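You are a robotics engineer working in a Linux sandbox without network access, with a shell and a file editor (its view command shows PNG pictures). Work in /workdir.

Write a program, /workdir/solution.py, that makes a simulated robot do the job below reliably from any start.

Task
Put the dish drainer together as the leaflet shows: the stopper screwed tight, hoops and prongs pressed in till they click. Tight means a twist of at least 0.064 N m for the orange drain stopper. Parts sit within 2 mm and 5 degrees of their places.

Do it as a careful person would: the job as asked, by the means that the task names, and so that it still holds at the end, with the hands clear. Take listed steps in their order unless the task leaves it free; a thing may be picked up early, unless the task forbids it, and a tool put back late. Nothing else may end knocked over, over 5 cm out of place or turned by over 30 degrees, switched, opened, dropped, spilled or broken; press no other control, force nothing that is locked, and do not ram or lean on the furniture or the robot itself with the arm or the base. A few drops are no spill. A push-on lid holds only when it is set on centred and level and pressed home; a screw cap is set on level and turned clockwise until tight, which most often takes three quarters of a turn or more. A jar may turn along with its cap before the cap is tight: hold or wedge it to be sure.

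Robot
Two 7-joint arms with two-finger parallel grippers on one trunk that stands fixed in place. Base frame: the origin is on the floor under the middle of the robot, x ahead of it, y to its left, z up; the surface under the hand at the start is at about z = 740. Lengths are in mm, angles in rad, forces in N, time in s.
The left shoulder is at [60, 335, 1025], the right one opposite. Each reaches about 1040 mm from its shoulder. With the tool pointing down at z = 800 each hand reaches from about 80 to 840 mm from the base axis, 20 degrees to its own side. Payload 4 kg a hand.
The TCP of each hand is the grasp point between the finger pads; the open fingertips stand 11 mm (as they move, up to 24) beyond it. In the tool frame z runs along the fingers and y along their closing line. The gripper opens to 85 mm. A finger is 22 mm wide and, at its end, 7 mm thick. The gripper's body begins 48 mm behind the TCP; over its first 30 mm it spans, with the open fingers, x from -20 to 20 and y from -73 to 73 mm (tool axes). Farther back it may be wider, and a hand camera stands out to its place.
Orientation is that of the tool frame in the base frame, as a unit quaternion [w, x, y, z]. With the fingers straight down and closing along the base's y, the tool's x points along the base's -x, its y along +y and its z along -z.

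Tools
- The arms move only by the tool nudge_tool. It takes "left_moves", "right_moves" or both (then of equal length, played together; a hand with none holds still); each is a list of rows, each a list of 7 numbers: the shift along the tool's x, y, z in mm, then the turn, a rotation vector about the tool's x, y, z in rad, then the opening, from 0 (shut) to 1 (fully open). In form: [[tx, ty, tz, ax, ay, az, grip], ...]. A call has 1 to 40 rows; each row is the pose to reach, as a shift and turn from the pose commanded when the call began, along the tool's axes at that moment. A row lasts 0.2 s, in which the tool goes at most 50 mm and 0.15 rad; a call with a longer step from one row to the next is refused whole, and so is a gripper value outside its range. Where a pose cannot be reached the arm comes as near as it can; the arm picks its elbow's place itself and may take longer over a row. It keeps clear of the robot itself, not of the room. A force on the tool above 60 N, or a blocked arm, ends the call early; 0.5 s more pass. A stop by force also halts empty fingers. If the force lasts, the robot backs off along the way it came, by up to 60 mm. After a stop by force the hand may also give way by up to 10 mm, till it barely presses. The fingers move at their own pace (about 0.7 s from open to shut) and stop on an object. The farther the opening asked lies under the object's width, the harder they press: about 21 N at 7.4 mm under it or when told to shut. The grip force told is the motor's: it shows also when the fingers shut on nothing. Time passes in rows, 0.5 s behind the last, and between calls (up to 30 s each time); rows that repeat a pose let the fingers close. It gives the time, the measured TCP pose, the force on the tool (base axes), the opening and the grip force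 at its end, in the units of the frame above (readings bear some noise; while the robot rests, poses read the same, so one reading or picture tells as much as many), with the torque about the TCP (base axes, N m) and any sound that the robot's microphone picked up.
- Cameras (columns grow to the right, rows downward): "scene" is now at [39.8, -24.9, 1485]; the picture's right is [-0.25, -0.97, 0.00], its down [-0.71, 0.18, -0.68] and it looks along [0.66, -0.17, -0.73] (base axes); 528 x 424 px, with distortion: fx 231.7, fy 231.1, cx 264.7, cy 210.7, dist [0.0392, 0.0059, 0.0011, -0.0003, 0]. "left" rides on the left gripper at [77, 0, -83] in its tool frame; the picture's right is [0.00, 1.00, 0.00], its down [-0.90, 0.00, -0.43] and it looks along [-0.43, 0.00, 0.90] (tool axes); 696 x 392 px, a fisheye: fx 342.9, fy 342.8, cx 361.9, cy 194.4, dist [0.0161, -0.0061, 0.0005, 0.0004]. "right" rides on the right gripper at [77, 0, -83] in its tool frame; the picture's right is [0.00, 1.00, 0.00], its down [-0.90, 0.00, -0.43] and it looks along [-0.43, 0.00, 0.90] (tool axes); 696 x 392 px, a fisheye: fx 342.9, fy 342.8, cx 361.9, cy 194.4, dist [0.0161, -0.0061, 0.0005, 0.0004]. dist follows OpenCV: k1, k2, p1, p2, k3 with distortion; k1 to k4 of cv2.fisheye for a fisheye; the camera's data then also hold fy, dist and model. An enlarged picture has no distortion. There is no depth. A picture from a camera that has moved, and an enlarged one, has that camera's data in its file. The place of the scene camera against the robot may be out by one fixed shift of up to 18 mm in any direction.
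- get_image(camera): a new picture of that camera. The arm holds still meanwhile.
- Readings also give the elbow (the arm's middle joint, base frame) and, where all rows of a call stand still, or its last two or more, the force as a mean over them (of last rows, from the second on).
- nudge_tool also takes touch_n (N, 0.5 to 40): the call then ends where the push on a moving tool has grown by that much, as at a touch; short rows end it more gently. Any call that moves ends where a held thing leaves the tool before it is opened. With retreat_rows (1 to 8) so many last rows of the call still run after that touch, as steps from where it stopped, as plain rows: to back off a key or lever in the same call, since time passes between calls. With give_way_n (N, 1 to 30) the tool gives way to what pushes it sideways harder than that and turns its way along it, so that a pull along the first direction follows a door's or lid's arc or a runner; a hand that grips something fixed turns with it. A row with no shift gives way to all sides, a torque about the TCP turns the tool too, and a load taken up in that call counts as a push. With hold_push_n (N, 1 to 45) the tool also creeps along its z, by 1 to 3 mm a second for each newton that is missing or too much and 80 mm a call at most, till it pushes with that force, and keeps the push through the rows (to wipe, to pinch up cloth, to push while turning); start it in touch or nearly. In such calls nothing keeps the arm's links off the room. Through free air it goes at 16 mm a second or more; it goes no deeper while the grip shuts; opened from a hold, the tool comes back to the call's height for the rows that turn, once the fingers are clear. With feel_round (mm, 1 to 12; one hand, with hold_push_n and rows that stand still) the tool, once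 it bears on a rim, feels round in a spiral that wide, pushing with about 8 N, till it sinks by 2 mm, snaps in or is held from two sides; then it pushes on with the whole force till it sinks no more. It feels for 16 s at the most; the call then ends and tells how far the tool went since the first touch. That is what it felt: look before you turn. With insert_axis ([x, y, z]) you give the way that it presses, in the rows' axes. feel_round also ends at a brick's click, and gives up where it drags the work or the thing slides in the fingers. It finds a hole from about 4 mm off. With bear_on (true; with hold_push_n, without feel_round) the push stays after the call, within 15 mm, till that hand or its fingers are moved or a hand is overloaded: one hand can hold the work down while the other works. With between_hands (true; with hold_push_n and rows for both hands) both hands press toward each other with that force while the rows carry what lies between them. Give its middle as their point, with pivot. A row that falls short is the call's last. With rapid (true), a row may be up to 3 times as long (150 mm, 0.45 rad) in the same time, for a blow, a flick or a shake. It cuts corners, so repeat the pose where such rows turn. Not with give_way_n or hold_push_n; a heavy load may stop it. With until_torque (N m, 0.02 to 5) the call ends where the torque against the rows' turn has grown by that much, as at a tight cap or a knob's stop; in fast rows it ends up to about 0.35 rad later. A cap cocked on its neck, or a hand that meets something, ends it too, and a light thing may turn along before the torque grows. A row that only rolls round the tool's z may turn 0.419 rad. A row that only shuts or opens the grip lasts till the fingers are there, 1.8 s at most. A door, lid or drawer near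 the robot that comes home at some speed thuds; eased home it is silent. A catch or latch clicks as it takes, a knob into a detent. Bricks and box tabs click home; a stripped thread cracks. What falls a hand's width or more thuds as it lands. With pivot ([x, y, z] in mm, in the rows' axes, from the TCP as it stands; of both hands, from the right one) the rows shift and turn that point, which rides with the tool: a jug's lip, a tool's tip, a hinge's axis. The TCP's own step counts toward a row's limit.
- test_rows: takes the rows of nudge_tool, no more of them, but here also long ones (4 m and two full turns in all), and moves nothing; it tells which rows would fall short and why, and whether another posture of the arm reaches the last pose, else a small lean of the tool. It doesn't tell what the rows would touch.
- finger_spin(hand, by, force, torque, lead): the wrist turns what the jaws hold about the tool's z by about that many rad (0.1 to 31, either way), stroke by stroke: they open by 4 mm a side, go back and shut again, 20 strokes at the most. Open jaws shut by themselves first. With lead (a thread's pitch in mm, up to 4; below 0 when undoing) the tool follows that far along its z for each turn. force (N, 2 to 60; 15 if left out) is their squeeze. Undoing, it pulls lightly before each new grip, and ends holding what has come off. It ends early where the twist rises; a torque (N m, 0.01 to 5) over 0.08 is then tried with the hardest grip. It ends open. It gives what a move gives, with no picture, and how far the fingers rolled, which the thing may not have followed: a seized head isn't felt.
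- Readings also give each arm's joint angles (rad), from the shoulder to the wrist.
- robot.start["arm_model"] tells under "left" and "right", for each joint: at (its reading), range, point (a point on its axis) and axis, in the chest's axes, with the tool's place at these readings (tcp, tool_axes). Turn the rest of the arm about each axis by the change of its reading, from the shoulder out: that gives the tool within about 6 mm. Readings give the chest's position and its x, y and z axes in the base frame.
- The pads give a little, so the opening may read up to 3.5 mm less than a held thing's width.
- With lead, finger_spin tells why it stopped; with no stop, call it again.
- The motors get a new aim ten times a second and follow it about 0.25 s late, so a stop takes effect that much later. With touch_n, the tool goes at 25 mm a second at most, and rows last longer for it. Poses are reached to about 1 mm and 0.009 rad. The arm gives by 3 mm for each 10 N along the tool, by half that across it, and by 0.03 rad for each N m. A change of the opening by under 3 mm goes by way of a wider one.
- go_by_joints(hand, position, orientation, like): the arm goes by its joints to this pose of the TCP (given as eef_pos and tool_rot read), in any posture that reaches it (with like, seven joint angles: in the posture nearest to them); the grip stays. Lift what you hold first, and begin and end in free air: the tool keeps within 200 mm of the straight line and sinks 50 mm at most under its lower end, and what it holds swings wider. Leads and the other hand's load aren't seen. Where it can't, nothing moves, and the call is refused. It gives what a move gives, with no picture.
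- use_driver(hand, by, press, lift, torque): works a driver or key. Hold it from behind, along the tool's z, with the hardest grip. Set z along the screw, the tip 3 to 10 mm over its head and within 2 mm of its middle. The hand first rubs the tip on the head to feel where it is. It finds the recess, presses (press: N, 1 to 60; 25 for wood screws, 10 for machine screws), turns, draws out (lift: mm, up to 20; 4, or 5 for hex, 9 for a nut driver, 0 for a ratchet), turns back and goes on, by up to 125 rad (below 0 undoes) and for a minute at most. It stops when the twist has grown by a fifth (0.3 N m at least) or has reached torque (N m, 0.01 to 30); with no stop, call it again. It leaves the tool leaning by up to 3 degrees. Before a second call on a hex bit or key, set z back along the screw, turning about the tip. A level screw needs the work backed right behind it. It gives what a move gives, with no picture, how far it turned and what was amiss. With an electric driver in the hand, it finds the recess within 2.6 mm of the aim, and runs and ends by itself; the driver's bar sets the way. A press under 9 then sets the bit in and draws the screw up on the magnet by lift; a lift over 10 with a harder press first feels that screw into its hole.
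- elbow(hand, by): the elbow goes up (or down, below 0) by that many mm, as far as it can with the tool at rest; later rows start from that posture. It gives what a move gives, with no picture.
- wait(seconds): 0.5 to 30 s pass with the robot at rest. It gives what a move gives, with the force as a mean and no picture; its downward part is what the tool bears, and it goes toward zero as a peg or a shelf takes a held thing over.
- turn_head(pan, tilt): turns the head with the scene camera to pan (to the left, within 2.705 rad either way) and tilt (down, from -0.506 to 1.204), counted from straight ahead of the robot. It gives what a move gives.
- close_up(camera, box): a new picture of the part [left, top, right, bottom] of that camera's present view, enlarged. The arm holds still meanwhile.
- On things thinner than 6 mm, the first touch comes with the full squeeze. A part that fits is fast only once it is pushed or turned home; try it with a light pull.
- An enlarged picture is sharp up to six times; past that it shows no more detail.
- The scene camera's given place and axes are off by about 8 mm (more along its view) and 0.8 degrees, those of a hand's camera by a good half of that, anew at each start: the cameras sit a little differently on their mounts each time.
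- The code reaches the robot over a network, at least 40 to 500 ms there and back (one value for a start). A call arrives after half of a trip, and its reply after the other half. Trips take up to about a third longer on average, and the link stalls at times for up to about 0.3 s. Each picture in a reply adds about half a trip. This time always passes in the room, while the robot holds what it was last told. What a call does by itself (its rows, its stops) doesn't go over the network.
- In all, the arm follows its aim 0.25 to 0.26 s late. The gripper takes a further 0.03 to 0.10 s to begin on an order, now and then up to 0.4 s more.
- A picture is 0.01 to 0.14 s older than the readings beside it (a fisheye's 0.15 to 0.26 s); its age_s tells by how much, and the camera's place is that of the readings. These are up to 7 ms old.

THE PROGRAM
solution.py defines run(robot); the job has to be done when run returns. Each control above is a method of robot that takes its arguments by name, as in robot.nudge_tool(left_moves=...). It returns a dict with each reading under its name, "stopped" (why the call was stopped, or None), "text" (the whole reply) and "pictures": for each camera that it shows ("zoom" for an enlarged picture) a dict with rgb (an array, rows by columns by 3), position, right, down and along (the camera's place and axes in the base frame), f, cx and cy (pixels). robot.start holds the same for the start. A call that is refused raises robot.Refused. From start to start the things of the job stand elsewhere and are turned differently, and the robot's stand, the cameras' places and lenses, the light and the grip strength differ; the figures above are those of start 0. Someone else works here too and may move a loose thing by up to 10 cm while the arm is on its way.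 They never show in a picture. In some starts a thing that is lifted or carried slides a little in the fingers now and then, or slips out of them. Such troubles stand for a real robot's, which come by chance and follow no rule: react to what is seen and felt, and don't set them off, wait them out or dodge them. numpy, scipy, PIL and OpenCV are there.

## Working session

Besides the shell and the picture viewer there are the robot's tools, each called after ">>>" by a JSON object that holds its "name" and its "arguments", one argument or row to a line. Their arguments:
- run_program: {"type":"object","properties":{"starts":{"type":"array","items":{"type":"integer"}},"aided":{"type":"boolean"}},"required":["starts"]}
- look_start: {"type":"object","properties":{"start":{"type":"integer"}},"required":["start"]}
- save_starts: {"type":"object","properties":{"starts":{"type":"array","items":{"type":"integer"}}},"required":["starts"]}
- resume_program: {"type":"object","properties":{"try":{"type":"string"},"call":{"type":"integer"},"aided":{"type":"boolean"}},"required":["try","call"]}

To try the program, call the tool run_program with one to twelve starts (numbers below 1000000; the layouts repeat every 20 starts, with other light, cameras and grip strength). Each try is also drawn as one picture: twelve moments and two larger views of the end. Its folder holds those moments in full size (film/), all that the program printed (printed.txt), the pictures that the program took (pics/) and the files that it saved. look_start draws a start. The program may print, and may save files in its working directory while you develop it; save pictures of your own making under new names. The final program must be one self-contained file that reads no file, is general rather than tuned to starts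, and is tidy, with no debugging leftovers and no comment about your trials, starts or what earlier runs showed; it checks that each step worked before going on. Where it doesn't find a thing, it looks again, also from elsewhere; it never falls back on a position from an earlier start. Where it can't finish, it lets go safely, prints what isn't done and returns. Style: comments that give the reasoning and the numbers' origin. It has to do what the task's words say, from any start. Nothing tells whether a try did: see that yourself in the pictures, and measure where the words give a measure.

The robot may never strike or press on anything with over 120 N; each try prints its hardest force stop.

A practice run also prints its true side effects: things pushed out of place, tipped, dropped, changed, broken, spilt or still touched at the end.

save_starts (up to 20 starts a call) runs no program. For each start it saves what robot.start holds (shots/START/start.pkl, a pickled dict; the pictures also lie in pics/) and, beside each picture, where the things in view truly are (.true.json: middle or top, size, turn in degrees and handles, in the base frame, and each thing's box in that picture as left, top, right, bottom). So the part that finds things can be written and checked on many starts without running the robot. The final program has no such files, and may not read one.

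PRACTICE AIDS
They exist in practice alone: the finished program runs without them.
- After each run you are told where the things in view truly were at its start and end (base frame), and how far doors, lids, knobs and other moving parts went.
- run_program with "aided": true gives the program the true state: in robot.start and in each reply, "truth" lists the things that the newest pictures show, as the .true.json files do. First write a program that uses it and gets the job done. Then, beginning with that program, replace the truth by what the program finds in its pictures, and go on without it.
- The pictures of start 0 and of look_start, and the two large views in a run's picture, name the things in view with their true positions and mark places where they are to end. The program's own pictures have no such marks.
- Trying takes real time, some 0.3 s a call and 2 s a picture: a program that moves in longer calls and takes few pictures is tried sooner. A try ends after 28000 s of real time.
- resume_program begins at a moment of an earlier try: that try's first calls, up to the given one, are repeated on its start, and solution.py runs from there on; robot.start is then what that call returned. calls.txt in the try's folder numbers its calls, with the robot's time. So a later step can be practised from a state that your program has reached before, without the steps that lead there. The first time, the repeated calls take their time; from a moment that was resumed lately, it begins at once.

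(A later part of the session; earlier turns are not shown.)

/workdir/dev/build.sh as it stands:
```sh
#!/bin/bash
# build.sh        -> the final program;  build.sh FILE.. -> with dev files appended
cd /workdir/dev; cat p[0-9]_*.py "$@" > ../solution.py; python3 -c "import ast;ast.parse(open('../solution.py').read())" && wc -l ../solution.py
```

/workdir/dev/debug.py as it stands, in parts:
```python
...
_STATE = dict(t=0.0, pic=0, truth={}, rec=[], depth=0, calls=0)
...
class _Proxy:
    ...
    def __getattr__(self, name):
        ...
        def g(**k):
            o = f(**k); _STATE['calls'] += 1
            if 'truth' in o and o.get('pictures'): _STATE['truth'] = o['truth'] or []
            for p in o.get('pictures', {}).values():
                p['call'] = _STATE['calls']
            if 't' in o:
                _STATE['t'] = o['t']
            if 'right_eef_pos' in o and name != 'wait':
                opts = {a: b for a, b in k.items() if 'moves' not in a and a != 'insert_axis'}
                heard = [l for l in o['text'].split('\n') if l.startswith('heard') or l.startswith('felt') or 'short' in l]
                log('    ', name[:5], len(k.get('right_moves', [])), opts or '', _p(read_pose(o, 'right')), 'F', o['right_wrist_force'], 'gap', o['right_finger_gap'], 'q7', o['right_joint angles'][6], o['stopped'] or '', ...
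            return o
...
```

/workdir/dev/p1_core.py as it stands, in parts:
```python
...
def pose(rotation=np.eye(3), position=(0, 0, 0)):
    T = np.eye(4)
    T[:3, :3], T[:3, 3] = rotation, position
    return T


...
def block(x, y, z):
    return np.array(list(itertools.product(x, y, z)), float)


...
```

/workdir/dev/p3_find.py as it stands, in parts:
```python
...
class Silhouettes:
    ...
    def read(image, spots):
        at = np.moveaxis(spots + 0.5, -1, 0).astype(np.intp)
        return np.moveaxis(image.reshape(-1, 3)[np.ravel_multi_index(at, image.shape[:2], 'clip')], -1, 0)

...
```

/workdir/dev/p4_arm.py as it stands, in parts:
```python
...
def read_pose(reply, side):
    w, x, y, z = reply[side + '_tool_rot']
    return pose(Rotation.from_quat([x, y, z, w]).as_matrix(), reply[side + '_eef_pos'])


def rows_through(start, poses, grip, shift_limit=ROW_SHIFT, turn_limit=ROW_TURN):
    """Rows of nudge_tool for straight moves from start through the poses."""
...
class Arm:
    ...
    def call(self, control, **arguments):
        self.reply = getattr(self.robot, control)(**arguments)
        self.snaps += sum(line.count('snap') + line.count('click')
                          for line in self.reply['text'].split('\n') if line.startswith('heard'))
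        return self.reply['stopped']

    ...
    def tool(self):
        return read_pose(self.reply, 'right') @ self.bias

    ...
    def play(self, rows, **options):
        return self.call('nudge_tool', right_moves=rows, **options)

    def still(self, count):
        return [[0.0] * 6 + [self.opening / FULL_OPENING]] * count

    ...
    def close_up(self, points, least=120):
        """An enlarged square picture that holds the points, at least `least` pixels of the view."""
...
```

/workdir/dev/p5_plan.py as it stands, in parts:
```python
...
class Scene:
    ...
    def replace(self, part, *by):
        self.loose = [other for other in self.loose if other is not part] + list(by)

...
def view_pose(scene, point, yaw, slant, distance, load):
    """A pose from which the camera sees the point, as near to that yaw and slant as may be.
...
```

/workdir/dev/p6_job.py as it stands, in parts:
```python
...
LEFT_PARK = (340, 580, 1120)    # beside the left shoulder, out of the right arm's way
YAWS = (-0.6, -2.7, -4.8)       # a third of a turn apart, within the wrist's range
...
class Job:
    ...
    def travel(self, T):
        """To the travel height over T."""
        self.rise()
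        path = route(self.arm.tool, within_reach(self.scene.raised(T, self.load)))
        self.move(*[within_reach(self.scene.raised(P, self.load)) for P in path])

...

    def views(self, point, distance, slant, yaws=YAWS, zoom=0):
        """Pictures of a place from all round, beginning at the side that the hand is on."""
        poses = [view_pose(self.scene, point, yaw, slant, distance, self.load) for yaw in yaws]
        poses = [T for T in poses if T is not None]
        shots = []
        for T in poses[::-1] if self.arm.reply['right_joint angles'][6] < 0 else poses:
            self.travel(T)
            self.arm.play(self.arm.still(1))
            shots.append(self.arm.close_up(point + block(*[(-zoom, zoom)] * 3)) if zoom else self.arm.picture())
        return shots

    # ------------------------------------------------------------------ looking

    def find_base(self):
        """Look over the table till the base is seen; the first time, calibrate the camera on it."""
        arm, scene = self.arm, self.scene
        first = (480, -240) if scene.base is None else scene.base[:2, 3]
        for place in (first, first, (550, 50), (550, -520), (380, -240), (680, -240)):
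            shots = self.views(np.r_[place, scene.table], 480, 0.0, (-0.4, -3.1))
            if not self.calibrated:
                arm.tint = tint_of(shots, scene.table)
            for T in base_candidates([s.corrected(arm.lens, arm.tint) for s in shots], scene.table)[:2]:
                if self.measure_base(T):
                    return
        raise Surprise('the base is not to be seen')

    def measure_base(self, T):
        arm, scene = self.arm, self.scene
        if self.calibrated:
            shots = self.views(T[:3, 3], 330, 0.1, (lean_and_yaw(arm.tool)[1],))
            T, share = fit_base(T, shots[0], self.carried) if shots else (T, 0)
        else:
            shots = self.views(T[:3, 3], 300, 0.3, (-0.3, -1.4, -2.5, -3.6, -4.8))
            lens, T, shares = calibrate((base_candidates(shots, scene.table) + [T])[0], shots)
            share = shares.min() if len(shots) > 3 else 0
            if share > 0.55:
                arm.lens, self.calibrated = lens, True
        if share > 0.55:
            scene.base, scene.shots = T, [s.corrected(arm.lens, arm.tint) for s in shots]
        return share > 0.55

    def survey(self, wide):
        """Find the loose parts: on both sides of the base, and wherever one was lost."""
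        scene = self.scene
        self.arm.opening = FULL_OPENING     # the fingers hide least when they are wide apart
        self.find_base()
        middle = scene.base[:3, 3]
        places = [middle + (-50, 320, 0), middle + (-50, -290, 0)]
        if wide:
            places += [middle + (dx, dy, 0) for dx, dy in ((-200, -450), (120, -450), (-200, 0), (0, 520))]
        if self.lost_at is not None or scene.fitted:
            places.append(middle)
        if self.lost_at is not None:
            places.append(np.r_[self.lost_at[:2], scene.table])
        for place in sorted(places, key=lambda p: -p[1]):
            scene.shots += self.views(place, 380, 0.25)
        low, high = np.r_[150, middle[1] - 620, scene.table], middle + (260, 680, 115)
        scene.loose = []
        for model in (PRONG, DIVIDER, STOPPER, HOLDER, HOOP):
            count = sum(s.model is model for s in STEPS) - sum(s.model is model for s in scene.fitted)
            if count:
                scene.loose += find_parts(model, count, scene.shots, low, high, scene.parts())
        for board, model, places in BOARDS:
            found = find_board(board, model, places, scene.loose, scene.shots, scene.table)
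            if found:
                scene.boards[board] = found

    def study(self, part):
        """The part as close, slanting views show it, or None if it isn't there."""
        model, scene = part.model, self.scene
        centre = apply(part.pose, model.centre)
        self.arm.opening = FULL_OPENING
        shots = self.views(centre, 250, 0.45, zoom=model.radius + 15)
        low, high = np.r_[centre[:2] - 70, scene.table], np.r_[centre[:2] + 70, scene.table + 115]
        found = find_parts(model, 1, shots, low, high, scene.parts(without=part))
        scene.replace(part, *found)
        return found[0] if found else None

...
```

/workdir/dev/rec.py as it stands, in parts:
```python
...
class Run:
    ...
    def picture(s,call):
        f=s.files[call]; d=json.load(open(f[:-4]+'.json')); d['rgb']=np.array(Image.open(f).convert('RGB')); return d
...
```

```bash
cd /workdir/dev; python3 - <<'EOF'
import re
s=open('p6_job.py').read()
old=s[s.index("    def views(self"):s.index("    # ------------------------------------------------------------------ looking")]
new='''    def views(self, points, distance, slant, yaws=YAWS, zoom=0):
        """Pictures of the places from all round, beginning at the side that the hand is on."""
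        arm, shots = self.arm, []
        for yaw in yaws[::-1] if arm.reply['right_joint angles'][6] < 0 else yaws:
            left = list(points)
            while left:
                point = left.pop(np.argmin([np.linalg.norm(p - arm.tool[:3, 3]) for p in left]))
                T = view_pose(self.scene, point, yaw, slant, distance, self.load)
                if T is not None:
                    self.travel(T)
                    arm.play(arm.still(1))
                    shots.append(arm.close_up(point + block(*[(-zoom, zoom)] * 3)) if zoom else arm.picture())
        return shots

'''
s=s.replace(old,new)
s=s.replace("self.views(np.r_[place, scene.table], 480","self.views([np.r_[place, scene.table]], 480")
s=s.replace("self.views(T[:3, 3], 330","self.views([T[:3, 3]], 330").replace("self.views(T[:3, 3], 300","self.views([T[:3, 3]], 300")
s=s.replace("self.views(centre, 250","self.views([centre], 250")
s=s.replace("places = [middle + (-50, 320, 0), middle + (-50, -290, 0)]","places = [middle + (dx, dy, 0) for dx, dy in ((-50, 320), (-170, -170), (40, -280), (-130, -380))]")
s=s.replace("""        for place in sorted(places, key=lambda p: -p[1]):
            scene.shots += self.views(place, 380, 0.25)
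""","""        scene.shots += self.views(places, 380, 0.25)
""")
open('p6_job.py','w').write(s)
d=open('debug.py').read()
d=d.replace("""            if 'truth' in o and o.get('pictures'): _STATE['truth'] = o['truth'] or []
""","""            if 'truth' in o and o.get('pictures'):
                _STATE['truth'] = o['truth'] or []; _STATE['rec'].append(dict(truth=_STATE['truth'], call=_STATE['calls']))
""")
open('debug.py','w').write(d)
EOF
cat > mode_survey.py <<'EOF'


def _work(self):
    left = read_pose(self.arm.reply, 'left')
    self.arm.call('nudge_tool', left_moves=rows_through(left, [pose(left[:3, :3], LEFT_PARK)], 1.0))
    self.survey(wide=False)
    _STATE['rec'].append(dict(base=self.scene.base))
Job.work = _work
def _find_parts(*a): return []
EOF
./build.sh debug.py mode_survey.py
```

```text
1699 ../solution.py
```

>>> {"name": "run_program", "arguments": {
  "starts": [20,21,22,23,24,25,26,27,28,29],
  "aided": true
}}

```text
start 20: the program ran to its end; ended at 83 s after 58 calls; force stops 0; side effects: none; picture: runs/013_start20/film.png
truly, at the start (base frame, mm): teal drainer base middle [699.0, -230.0, 751.0], turned 67.0 degrees; white cutlery holder middle [752.0, -513.0, 781.0], turned 131.0 degrees; orange cutlery divider middle [562.0, -495.0, 793.0], turned -88.0 degrees; white plate hoop middle [612.0, 214.0, 791.0], turned -85.0 degrees; white plate hoop middle [615.0, 172.0, 791.0], turned -85.0 degrees; white plate hoop middle [619.0, 130.0, 791.0], turned -85.0 degrees; white plate hoop middle [622.0, 88.0, 791.0], turned -85.0 degrees; white plate hoop middle [625.0, 46.0, 791.0], turned -85.0 degrees; white plate hoop middle [629.0, 4.0, 791.0], turned -85.0 degrees; orange glass prong middle [518.0, 191.0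, 797.0], turned 95.0 degrees; orange glass prong middle [523.0, 131.0, 797.0], turned 95.0 degrees; orange glass prong middle [528.0, 72.0, 797.0], turned 95.0 degrees; orange glass prong middle [533.0, 12.0, 797.0], turned 95.0 degrees; orange drain stopper middle [489.0, -401.0, 754.0], turned 13.0 degrees; hoop board middle [585.0, 106.0, 750.0], turned -85.0 degrees; dish cloth middle [566.0, 444.0, 740.0], its own corners [[438.0, 574.0, 741.0], [434.0, 325.0, 741.0], [687.0, 318.0, 741.0], [691.0, 568.0, 741.0]], 100% lying open
truly, at the end (base frame, mm): teal drainer base middle [699.0, -230.0, 751.0], turned 67.0 degrees; white cutlery holder middle [752.0, -513.0, 781.0], turned 131.0 degrees; orange cutlery divider middle [562.0, -495.0, 793.0], turned -88.0 degrees; white plate hoop middle [612.0, 214.0, 791.0], turned -85.0 degrees; white plate hoop middle [615.0, 172.0, 791.0], turned -85.0 degrees; white plate hoop middle [619.0, 130.0, 791.0], turned -85.0 degrees; white plate hoop middle [622.0, 88.0, 791.0], turned -85.0 degrees; white plate hoop middle [625.0, 46.0, 791.0], turned -85.0 degrees; white plate hoop middle [629.0, 4.0, 791.0], turned -85.0 degrees; orange glass prong middle [518.0, 191.0, 797.0], turned 95.0 degrees; orange glass prong middle [523.0, 131.0, 797.0], turned 95.0 degrees; orange glass prong middle [528.0, 72.0, 797.0], turned 95.0 degrees; orange glass prong middle [533.0, 12.0, 797.0], turned 95.0 degrees; orange drain stopper middle [489.0, -401.0, 754.0], turned 13.0 degrees; hoop board middle [585.0, 106.0, 750.0], turned -85.0 degrees; dish drainer leaflet middle [983.0, -205.0, 873.0], turned -90.0 degrees

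start 21: the program ran to its end; ended at 88 s after 58 calls; force stops 0; side effects: none; picture: runs/013_start21/film.png
truly, at the start (base frame, mm): teal drainer base middle [587.0, -243.0, 751.0], turned 83.0 degrees; white cutlery holder middle [368.0, -366.0, 776.0], turned -65.0 degrees; orange cutlery divider middle [429.0, -488.0, 793.0], turned -91.0 degrees; white plate hoop middle [544.0, 236.0, 791.0], turned -86.0 degrees; white plate hoop middle [547.0, 195.0, 791.0], turned -86.0 degrees; white plate hoop middle [550.0, 153.0, 791.0], turned -86.0 degrees; white plate hoop middle [553.0, 111.0, 791.0], turned -86.0 degrees; white plate hoop middle [556.0, 69.0, 791.0], turned -86.0 degrees; white plate hoop middle [559.0, 27.0, 791.0], turned -86.0 degrees; orange glass prong middle [451.0, 215.0, 797.0], turned 94.0 degrees; orange glass prong middle [455.0, 155.0, 797.0], turned 94.0 degrees; orange glass prong middle [459.0, 95.0, 797.0], turned 94.0 degrees; orange glass prong middle [463.0, 35.0, 797.0], turned 94.0 degrees; orange drain stopper middle [618.0, -460.0, 754.0], turned 31.0 degrees; hoop board middle [517.0, 129.0, 750.0], turned -86.0 degrees; dish cloth middle [466.0, 444.0, 740.0], its own corners [[338.0, 574.0, 741.0], [334.0, 325.0, 741.0], [587.0, 318.0, 741.0], [591.0, 568.0, 741.0]], 100% lying open
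truly, at the end (base frame, mm): teal drainer base middle [587.0, -243.0, 751.0], turned 83.0 degrees; white cutlery holder middle [368.0, -366.0, 776.0], turned -65.0 degrees; orange cutlery divider middle [429.0, -488.0, 793.0], turned -91.0 degrees; white plate hoop middle [544.0, 236.0, 791.0], turned -86.0 degrees; white plate hoop middle [547.0, 195.0, 791.0], turned -86.0 degrees; white plate hoop middle [550.0, 153.0, 791.0], turned -86.0 degrees; white plate hoop middle [553.0, 111.0, 791.0], turned -86.0 degrees; white plate hoop middle [556.0, 69.0, 791.0], turned -86.0 degrees; white plate hoop middle [559.0, 27.0, 791.0], turned -86.0 degrees; orange glass prong middle [451.0, 215.0, 797.0], turned 94.0 degrees; orange glass prong middle [455.0, 155.0, 797.0], turned 94.0 degrees; orange glass prong middle [459.0, 95.0, 797.0], turned 94.0 degrees; orange glass prong middle [463.0, 35.0, 797.0], turned 94.0 degrees; orange drain stopper middle [618.0, -460.0, 754.0], turned 31.0 degrees; hoop board middle [517.0, 129.0, 750.0], turned -86.0 degrees; dish cloth middle [466.0, 444.0, 740.0], its own corners [[338.0, 574.0, 741.0], [334.0, 325.0, 741.0], [587.0, 318.0, 741.0], [591.0, 568.0, 741.0]], 100% lying open

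start 22: the program ran to its end; ended at 111 s after 63 calls; force stops 0; side effects: none; picture: runs/013_start22/film.png
truly, at the start (base frame, mm): teal drainer base middle [514.0, -224.0, 751.0], turned 145.0 degrees; white cutlery holder middle [478.0, -560.0, 785.0], turned 80.0 degrees; orange cutlery divider middle [431.0, -472.0, 793.0], turned -96.0 degrees; white plate hoop middle [550.0, 214.0, 791.0], turned -86.0 degrees; white plate hoop middle [553.0, 172.0, 791.0], turned -86.0 degrees; white plate hoop middle [556.0, 131.0, 791.0], turned -86.0 degrees; white plate hoop middle [559.0, 89.0, 791.0], turned -86.0 degrees; white plate hoop middle [562.0, 47.0, 791.0], turned -86.0 degrees; white plate hoop middle [565.0, 5.0, 791.0], turned -86.0 degrees; orange glass prong middle [456.0, 193.0, 797.0], turned 94.0 degrees; orange glass prong middle [460.0, 133.0, 797.0], turned 94.0 degrees; orange glass prong middle [465.0, 73.0, 797.0], turned 94.0 degrees; orange glass prong middle [469.0, 13.0, 797.0], turned 94.0 degrees; orange drain stopper middle [635.0, -513.0, 754.0], turned 32.0 degrees; hoop board middle [522.0, 107.0, 750.0], turned -86.0 degrees; dish drainer leaflet middle [850.0, -224.0, 873.0], turned -100.0 degrees
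truly, at the end (base frame, mm): teal drainer base middle [514.0, -224.0, 751.0], turned 145.0 degrees; white cutlery holder middle [478.0, -560.0, 785.0], turned 80.0 degrees; orange cutlery divider middle [431.0, -472.0, 793.0], turned -96.0 degrees; white plate hoop middle [550.0, 214.0, 791.0], turned -86.0 degrees; white plate hoop middle [553.0, 172.0, 791.0], turned -86.0 degrees; white plate hoop middle [556.0, 131.0, 791.0], turned -86.0 degrees; white plate hoop middle [559.0, 89.0, 791.0], turned -86.0 degrees; white plate hoop middle [562.0, 47.0, 791.0], turned -86.0 degrees; white plate hoop middle [565.0, 5.0, 791.0], turned -86.0 degrees; orange glass prong middle [456.0, 193.0, 797.0], turned 94.0 degrees; orange glass prong middle [460.0, 133.0, 797.0], turned 94.0 degrees; orange glass prong middle [465.0, 73.0, 797.0], turned 94.0 degrees; orange glass prong middle [469.0, 13.0, 797.0], turned 94.0 degrees; orange drain stopper middle [635.0, -513.0, 754.0], turned 32.0 degrees; hoop board middle [522.0, 107.0, 750.0], turned -86.0 degrees; dish cloth middle [466.0, 444.0, 740.0], its own corners [[338.0, 574.0, 741.0], [334.0, 325.0, 741.0], [587.0, 318.0, 741.0], [591.0, 568.0, 741.0]], 100% lying open

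start 23: the program ran to its end; ended at 108 s after 62 calls; force stops 0; side effects: none; picture: runs/013_start23/film.png
truly, at the start (base frame, mm): teal drainer base middle [391.0, -167.0, 751.0], turned 86.0 degrees; white cutlery holder middle [517.0, -391.0, 785.0], turned 72.0 degrees; orange cutlery divider middle [379.0, -424.0, 793.0], turned -88.0 degrees; white plate hoop middle [447.0, 266.0, 791.0], turned -76.0 degrees; white plate hoop middle [456.0, 226.0, 791.0], turned -76.0 degrees; white plate hoop middle [466.0, 185.0, 791.0], turned -76.0 degrees; white plate hoop middle [476.0, 144.0, 791.0], turned -76.0 degrees; white plate hoop middle [486.0, 103.0, 791.0], turned -76.0 degrees; white plate hoop middle [496.0, 62.0, 791.0], turned -76.0 degrees; orange glass prong middle [358.0, 230.0, 797.0], turned 104.0 degrees; orange glass prong middle [372.0, 171.0, 797.0], turned 104.0 degrees; orange glass prong middle [386.0, 113.0, 797.0], turned 104.0 degrees; orange glass prong middle [400.0, 55.0, 797.0], turned 104.0 degrees; orange drain stopper middle [411.0, -423.0, 763.0], turned 82.0 degrees; hoop board middle [437.0, 156.0, 750.0], turned -76.0 degrees; dish cloth middle [416.0, 494.0, 740.0], its own corners [[288.0, 624.0, 741.0], [284.0, 375.0, 741.0], [537.0, 368.0, 741.0], [541.0, 618.0, 741.0]], 100% lying open
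truly, at the end (base frame, mm): teal drainer base middle [391.0, -167.0, 751.0], turned 86.0 degrees; white cutlery holder middle [517.0, -391.0, 785.0], turned 72.0 degrees; orange cutlery divider middle [379.0, -424.0, 793.0], turned -88.0 degrees; white plate hoop middle [447.0, 266.0, 791.0], turned -76.0 degrees; white plate hoop middle [456.0, 226.0, 791.0], turned -76.0 degrees; white plate hoop middle [466.0, 185.0, 791.0], turned -76.0 degrees; white plate hoop middle [476.0, 144.0, 791.0], turned -76.0 degrees; white plate hoop middle [486.0, 103.0, 791.0], turned -76.0 degrees; white plate hoop middle [496.0, 62.0, 791.0], turned -76.0 degrees; orange glass prong middle [358.0, 230.0, 797.0], turned 104.0 degrees; orange glass prong middle [372.0, 171.0, 797.0], turned 104.0 degrees; orange glass prong middle [386.0, 113.0, 797.0], turned 104.0 degrees; orange glass prong middle [400.0, 55.0, 797.0], turned 104.0 degrees; orange drain stopper middle [411.0, -423.0, 763.0], turned 82.0 degrees; hoop board middle [437.0, 156.0, 750.0], turned -76.0 degrees; dish cloth middle [416.0, 494.0, 740.0], its own corners [[288.0, 624.0, 741.0], [284.0, 375.0, 741.0], [537.0, 368.0, 741.0], [541.0, 618.0, 741.0]], 100% lying open

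start 24: the program ran to its end; ended at 85 s after 58 calls; force stops 0; side effects: none; picture: runs/013_start24/film.png
truly, at the start (base frame, mm): teal drainer base middle [672.0, -226.0, 751.0], turned 89.0 degrees; white cutlery holder middle [731.0, -507.0, 785.0], turned 15.0 degrees; orange cutlery divider middle [670.0, -484.0, 793.0], turned -85.0 degrees; white plate hoop middle [731.0, 214.0, 791.0], turned -81.0 degrees; white plate hoop middle [737.0, 172.0, 791.0], turned -81.0 degrees; white plate hoop middle [744.0, 131.0, 791.0], turned -81.0 degrees; white plate hoop middle [750.0, 89.0, 791.0], turned -81.0 degrees; white plate hoop middle [757.0, 48.0, 791.0], turned -81.0 degrees; white plate hoop middle [763.0, 6.0, 791.0], turned -81.0 degrees; orange glass prong middle [639.0, 184.0, 797.0], turned 99.0 degrees; orange glass prong middle [649.0, 125.0, 797.0], turned 99.0 degrees; orange glass prong middle [658.0, 66.0, 797.0], turned 99.0 degrees; orange glass prong middle [667.0, 6.0, 797.0], turned 99.0 degrees; orange drain stopper middle [596.0, -476.0, 754.0], turned -75.0 degrees; hoop board middle [712.0, 105.0, 750.0], turned -81.0 degrees
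truly, at the end (base frame, mm): teal drainer base middle [672.0, -226.0, 751.0], turned 89.0 degrees; white cutlery holder middle [731.0, -507.0, 785.0], turned 15.0 degrees; orange cutlery divider middle [670.0, -484.0, 793.0], turned -85.0 degrees; white plate hoop middle [731.0, 214.0, 791.0], turned -81.0 degrees; white plate hoop middle [737.0, 172.0, 791.0], turned -81.0 degrees; white plate hoop middle [744.0, 131.0, 791.0], turned -81.0 degrees; white plate hoop middle [750.0, 89.0, 791.0], turned -81.0 degrees; white plate hoop middle [757.0, 48.0, 791.0], turned -81.0 degrees; white plate hoop middle [763.0, 6.0, 791.0], turned -81.0 degrees; orange glass prong middle [639.0, 184.0, 797.0], turned 99.0 degrees; orange glass prong middle [649.0, 125.0, 797.0], turned 99.0 degrees; orange glass prong middle [658.0, 66.0, 797.0], turned 99.0 degrees; orange glass prong middle [667.0, 6.0, 797.0], turned 99.0 degrees; orange drain stopper middle [596.0, -476.0, 754.0], turned -75.0 degrees; hoop board middle [712.0, 105.0, 750.0], turned -81.0 degrees

start 25: the program ran to its end; ended at 100 s after 62 calls; force stops 0; side effects: none; picture: runs/013_start25/film.png
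truly, at the start (base frame, mm): teal drainer base middle [409.0, -186.0, 751.0], turned 179.0 degrees; white cutlery holder middle [408.0, -478.0, 785.0], turned -128.0 degrees; orange cutlery divider middle [333.0, -386.0, 793.0], turned -98.0 degrees; white plate hoop middle [426.0, 263.0, 791.0], turned -83.0 degrees; white plate hoop middle [431.0, 222.0, 791.0], turned -83.0 degrees; white plate hoop middle [436.0, 180.0, 791.0], turned -83.0 degrees; white plate hoop middle [441.0, 138.0, 791.0], turned -83.0 degrees; white plate hoop middle [446.0, 96.0, 791.0], turned -83.0 degrees; white plate hoop middle [451.0, 55.0, 791.0], turned -83.0 degrees; orange glass prong middle [334.0, 237.0, 797.0], turned 97.0 degrees; orange glass prong middle [341.0, 178.0, 797.0], turned 97.0 degrees; orange glass prong middle [348.0, 118.0, 797.0], turned 97.0 degrees; orange glass prong middle [354.0, 59.0, 797.0], turned 97.0 degrees; orange drain stopper middle [386.0, -326.0, 753.0], turned -15.0 degrees; hoop board middle [404.0, 155.0, 750.0], turned -83.0 degrees; dish cloth middle [366.0, 494.0, 740.0], its own corners [[238.0, 624.0, 741.0], [234.0, 375.0, 741.0], [487.0, 368.0, 741.0], [491.0, 618.0, 741.0]], 100% lying open
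truly, at the end (base frame, mm): teal drainer base middle [409.0, -186.0, 751.0], turned 179.0 degrees; white cutlery holder middle [408.0, -478.0, 785.0], turned -128.0 degrees; orange cutlery divider middle [333.0, -386.0, 793.0], turned -98.0 degrees; white plate hoop middle [426.0, 263.0, 791.0], turned -83.0 degrees; white plate hoop middle [431.0, 222.0, 791.0], turned -83.0 degrees; white plate hoop middle [436.0, 180.0, 791.0], turned -83.0 degrees; white plate hoop middle [441.0, 138.0, 791.0], turned -83.0 degrees; white plate hoop middle [446.0, 96.0, 791.0], turned -83.0 degrees; white plate hoop middle [451.0, 55.0, 791.0], turned -83.0 degrees; orange glass prong middle [334.0, 237.0, 797.0], turned 97.0 degrees; orange glass prong middle [341.0, 178.0, 797.0], turned 97.0 degrees; orange glass prong middle [348.0, 118.0, 797.0], turned 97.0 degrees; orange glass prong middle [354.0, 59.0, 797.0], turned 97.0 degrees; orange drain stopper middle [386.0, -326.0, 753.0], turned -15.0 degrees; hoop board middle [404.0, 155.0, 750.0], turned -83.0 degrees; dish cloth middle [366.0, 494.0, 740.0], its own corners [[238.0, 624.0, 741.0], [234.0, 375.0, 741.0], [487.0, 368.0, 741.0], [491.0, 618.0, 741.0]], 100% lying open

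start 26: the program ran to its end; ended at 89 s after 64 calls; force stops 0; side effects: none; picture: runs/013_start26/film.png
truly, at the start (base frame, mm): teal drainer base middle [527.0, -223.0, 751.0], turned 18.0 degrees; white cutlery holder middle [509.0, -598.0, 785.0], turned 147.0 degrees; orange cutlery divider middle [387.0, -523.0, 793.0], turned -93.0 degrees; white plate hoop middle [471.0, 184.0, 791.0], turned -85.0 degrees; white plate hoop middle [475.0, 142.0, 791.0], turned -85.0 degrees; white plate hoop middle [478.0, 100.0, 791.0], turned -85.0 degrees; white plate hoop middle [481.0, 58.0, 791.0], turned -85.0 degrees; white plate hoop middle [485.0, 16.0, 791.0], turned -85.0 degrees; white plate hoop middle [488.0, -26.0, 791.0], turned -85.0 degrees; orange glass prong middle [378.0, 161.0, 797.0], turned 95.0 degrees; orange glass prong middle [382.0, 101.0, 797.0], turned 95.0 degrees; orange glass prong middle [387.0, 42.0, 797.0], turned 95.0 degrees; orange glass prong middle [392.0, -18.0, 797.0], turned 95.0 degrees; orange drain stopper middle [512.0, -429.0, 754.0], turned -120.0 degrees; hoop board middle [445.0, 76.0, 750.0], turned -85.0 degrees; dish cloth middle [416.0, 394.0, 740.0], its own corners [[288.0, 524.0, 741.0], [284.0, 275.0, 741.0], [537.0, 268.0, 741.0], [541.0, 518.0, 741.0]], 100% lying open
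truly, at the end (base frame, mm): teal drainer base middle [527.0, -223.0, 751.0], turned 18.0 degrees; white cutlery holder middle [509.0, -598.0, 785.0], turned 147.0 degrees; orange cutlery divider middle [387.0, -523.0, 793.0], turned -93.0 degrees; white plate hoop middle [471.0, 184.0, 791.0], turned -85.0 degrees; white plate hoop middle [475.0, 142.0, 791.0], turned -85.0 degrees; white plate hoop middle [478.0, 100.0, 791.0], turned -85.0 degrees; white plate hoop middle [481.0, 58.0, 791.0], turned -85.0 degrees; white plate hoop middle [485.0, 16.0, 791.0], turned -85.0 degrees; white plate hoop middle [488.0, -26.0, 791.0], turned -85.0 degrees; orange glass prong middle [378.0, 161.0, 797.0], turned 95.0 degrees; orange glass prong middle [382.0, 101.0, 797.0], turned 95.0 degrees; orange glass prong middle [387.0, 42.0, 797.0], turned 95.0 degrees; orange glass prong middle [392.0, -18.0, 797.0], turned 95.0 degrees; orange drain stopper middle [512.0, -429.0, 754.0], turned -120.0 degrees; fittings board middle [445.0, -562.0, 754.0], turned -93.0 degrees; dish cloth middle [416.0, 394.0, 740.0], its own corners [[288.0, 524.0, 741.0], [284.0, 275.0, 741.0], [537.0, 268.0, 741.0], [541.0, 518.0, 741.0]], 100% lying open

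start 27: the program ran to its end; ended at 86 s after 58 calls; force stops 0; side effects: none; picture: runs/013_start27/film.png
truly, at the start (base frame, mm): teal drainer base middle [495.0, -194.0, 751.0], turned 179.0 degrees; white cutlery holder middle [580.0, -476.0, 776.0], turned -161.0 degrees; orange cutlery divider middle [380.0, -430.0, 793.0], turned -93.0 degrees; white plate hoop middle [471.0, 279.0, 791.0], turned -88.0 degrees; white plate hoop middle [473.0, 237.0, 791.0], turned -88.0 degrees; white plate hoop middle [474.0, 196.0, 791.0], turned -88.0 degrees; white plate hoop middle [476.0, 154.0, 791.0], turned -88.0 degrees; white plate hoop middle [477.0, 112.0, 791.0], turned -88.0 degrees; white plate hoop middle [479.0, 70.0, 791.0], turned -88.0 degrees; orange glass prong middle [377.0, 261.0, 797.0], turned 92.0 degrees; orange glass prong middle [379.0, 201.0, 797.0], turned 92.0 degrees; orange glass prong middle [381.0, 141.0, 797.0], turned 92.0 degrees; orange glass prong middle [383.0, 81.0, 797.0], turned 92.0 degrees; orange drain stopper middle [516.0, -416.0, 763.0], turned 82.0 degrees; hoop board middle [440.0, 173.0, 750.0], turned -88.0 degrees; dish cloth middle [416.0, 494.0, 740.0], its own corners [[289.0, 624.0, 741.0], [284.0, 375.0, 741.0], [537.0, 368.0, 741.0], [541.0, 617.0, 741.0]], 100% lying open
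truly, at the end (base frame, mm): teal drainer base middle [495.0, -194.0, 751.0], turned 179.0 degrees; white cutlery holder middle [580.0, -476.0, 776.0], turned -161.0 degrees; orange cutlery divider middle [380.0, -430.0, 793.0], turned -93.0 degrees; white plate hoop middle [471.0, 279.0, 791.0], turned -88.0 degrees; white plate hoop middle [473.0, 237.0, 791.0], turned -88.0 degrees; white plate hoop middle [474.0, 196.0, 791.0], turned -88.0 degrees; white plate hoop middle [476.0, 154.0, 791.0], turned -88.0 degrees; white plate hoop middle [477.0, 112.0, 791.0], turned -88.0 degrees; white plate hoop middle [479.0, 70.0, 791.0], turned -88.0 degrees; orange glass prong middle [377.0, 261.0, 797.0], turned 92.0 degrees; orange glass prong middle [379.0, 201.0, 797.0], turned 92.0 degrees; orange glass prong middle [381.0, 141.0, 797.0], turned 92.0 degrees; orange glass prong middle [383.0, 81.0, 797.0], turned 92.0 degrees; orange drain stopper middle [516.0, -416.0, 763.0], turned 82.0 degrees; hoop board middle [440.0, 173.0, 750.0], turned -88.0 degrees; dish cloth middle [416.0, 494.0, 740.0], its own corners [[289.0, 624.0, 741.0], [284.0, 375.0, 741.0], [537.0, 368.0, 741.0], [541.0, 617.0, 741.0]], 100% lying open

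start 28: the program ran to its end; ended at 81 s after 58 calls; force stops 0; side effects: none; picture: runs/013_start28/film.png
truly, at the start (base frame, mm): teal drainer base middle [475.0, -277.0, 751.0], turned -19.0 degrees; white cutlery holder middle [519.0, -607.0, 782.0], turned 81.0 degrees; orange cutlery divider middle [330.0, -538.0, 793.0], turned -83.0 degrees; white plate hoop middle [441.0, 187.0, 791.0], turned -94.0 degrees; white plate hoop middle [438.0, 145.0, 791.0], turned -94.0 degrees; white plate hoop middle [436.0, 104.0, 791.0], turned -94.0 degrees; white plate hoop middle [433.0, 62.0, 791.0], turned -94.0 degrees; white plate hoop middle [430.0, 20.0, 791.0], turned -94.0 degrees; white plate hoop middle [428.0, -22.0, 791.0], turned -94.0 degrees; orange glass prong middle [345.0, 178.0, 797.0], turned 86.0 degrees; orange glass prong middle [341.0, 119.0, 797.0], turned 86.0 degrees; orange glass prong middle [338.0, 59.0, 797.0], turned 86.0 degrees; orange glass prong middle [334.0, -1.0, 797.0], turned 86.0 degrees; orange drain stopper middle [251.0, -444.0, 754.0], turned 14.0 degrees; hoop board middle [399.0, 85.0, 750.0], turned -94.0 degrees; orange t-shirt middle [661.0, 379.0, 775.0], its own corners (two of the hem, then the upper outer ends) [[633.0, 345.0, 746.0], [644.0, 403.0, 745.0], [629.0, 465.0, 745.0], [698.0, 331.0, 745.0]], the middle of its top edge [677.0, 436.0, 766.0], 20% lying open
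truly, at the end (base frame, mm): teal drainer base middle [475.0, -277.0, 751.0], turned -19.0 degrees; white cutlery holder middle [519.0, -607.0, 782.0], turned 81.0 degrees; orange cutlery divider middle [330.0, -538.0, 793.0], turned -83.0 degrees; white plate hoop middle [441.0, 187.0, 791.0], turned -94.0 degrees; white plate hoop middle [438.0, 145.0, 791.0], turned -94.0 degrees; white plate hoop middle [436.0, 104.0, 791.0], turned -94.0 degrees; white plate hoop middle [433.0, 62.0, 791.0], turned -94.0 degrees; white plate hoop middle [430.0, 20.0, 791.0], turned -94.0 degrees; white plate hoop middle [428.0, -22.0, 791.0], turned -94.0 degrees; orange glass prong middle [345.0, 178.0, 797.0], turned 86.0 degrees; orange glass prong middle [341.0, 119.0, 797.0], turned 86.0 degrees; orange glass prong middle [338.0, 59.0, 797.0], turned 86.0 degrees; orange glass prong middle [334.0, -1.0, 797.0], turned 86.0 degrees; orange drain stopper middle [251.0, -444.0, 754.0], turned 14.0 degrees; hoop board middle [399.0, 85.0, 750.0], turned -94.0 degrees; dish cloth middle [366.0, 394.0, 740.0], its own corners [[238.0, 524.0, 741.0], [234.0, 275.0, 741.0], [487.0, 268.0, 741.0], [491.0, 518.0, 741.0]], 100% lying open

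start 29: the program ran to its end; ended at 90 s after 65 calls; force stops 0; side effects: none; picture: runs/013_start29/film.png
truly, at the start (base frame, mm): teal drainer base middle [511.0, -303.0, 751.0], turned -92.0 degrees; white cutlery holder middle [317.0, -536.0, 776.0], turned 88.0 degrees; orange cutlery divider middle [418.0, -571.0, 793.0], turned -90.0 degrees; white plate hoop middle [510.0, 116.0, 791.0], turned -96.0 degrees; white plate hoop middle [506.0, 74.0, 791.0], turned -96.0 degrees; white plate hoop middle [501.0, 32.0, 791.0], turned -96.0 degrees; white plate hoop middle [496.0, -9.0, 791.0], turned -96.0 degrees; white plate hoop middle [492.0, -51.0, 791.0], turned -96.0 degrees; white plate hoop middle [487.0, -93.0, 791.0], turned -96.0 degrees; orange glass prong middle [414.0, 111.0, 797.0], turned 84.0 degrees; orange glass prong middle [408.0, 52.0, 797.0], turned 84.0 degrees; orange glass prong middle [401.0, -8.0, 797.0], turned 84.0 degrees; orange glass prong middle [395.0, -68.0, 797.0], turned 84.0 degrees; orange drain stopper middle [340.0, -686.0, 754.0], turned -127.0 degrees; hoop board middle [464.0, 15.0, 750.0], turned -96.0 degrees; dish cloth middle [416.0, 344.0, 740.0], its own corners [[288.0, 474.0, 741.0], [284.0, 225.0, 741.0], [537.0, 218.0, 741.0], [541.0, 468.0, 741.0]], 100% lying open
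truly, at the end (base frame, mm): teal drainer base middle [511.0, -303.0, 751.0], turned -92.0 degrees; white cutlery holder middle [317.0, -536.0, 776.0], turned 88.0 degrees; orange cutlery divider middle [418.0, -571.0, 793.0], turned -90.0 degrees; white plate hoop middle [510.0, 116.0, 791.0], turned -96.0 degrees; white plate hoop middle [506.0, 74.0, 791.0], turned -96.0 degrees; white plate hoop middle [501.0, 32.0, 791.0], turned -96.0 degrees; white plate hoop middle [496.0, -9.0, 791.0], turned -96.0 degrees; white plate hoop middle [492.0, -51.0, 791.0], turned -96.0 degrees; white plate hoop middle [487.0, -93.0, 791.0], turned -96.0 degrees; orange glass prong middle [414.0, 111.0, 797.0], turned 84.0 degrees; orange glass prong middle [408.0, 52.0, 797.0], turned 84.0 degrees; orange glass prong middle [401.0, -8.0, 797.0], turned 84.0 degrees; orange glass prong middle [395.0, -68.0, 797.0], turned 84.0 degrees; orange drain stopper middle [340.0, -686.0, 754.0], turned -127.0 degrees; fittings board middle [478.0, -606.0, 754.0], turned -90.0 degrees
```

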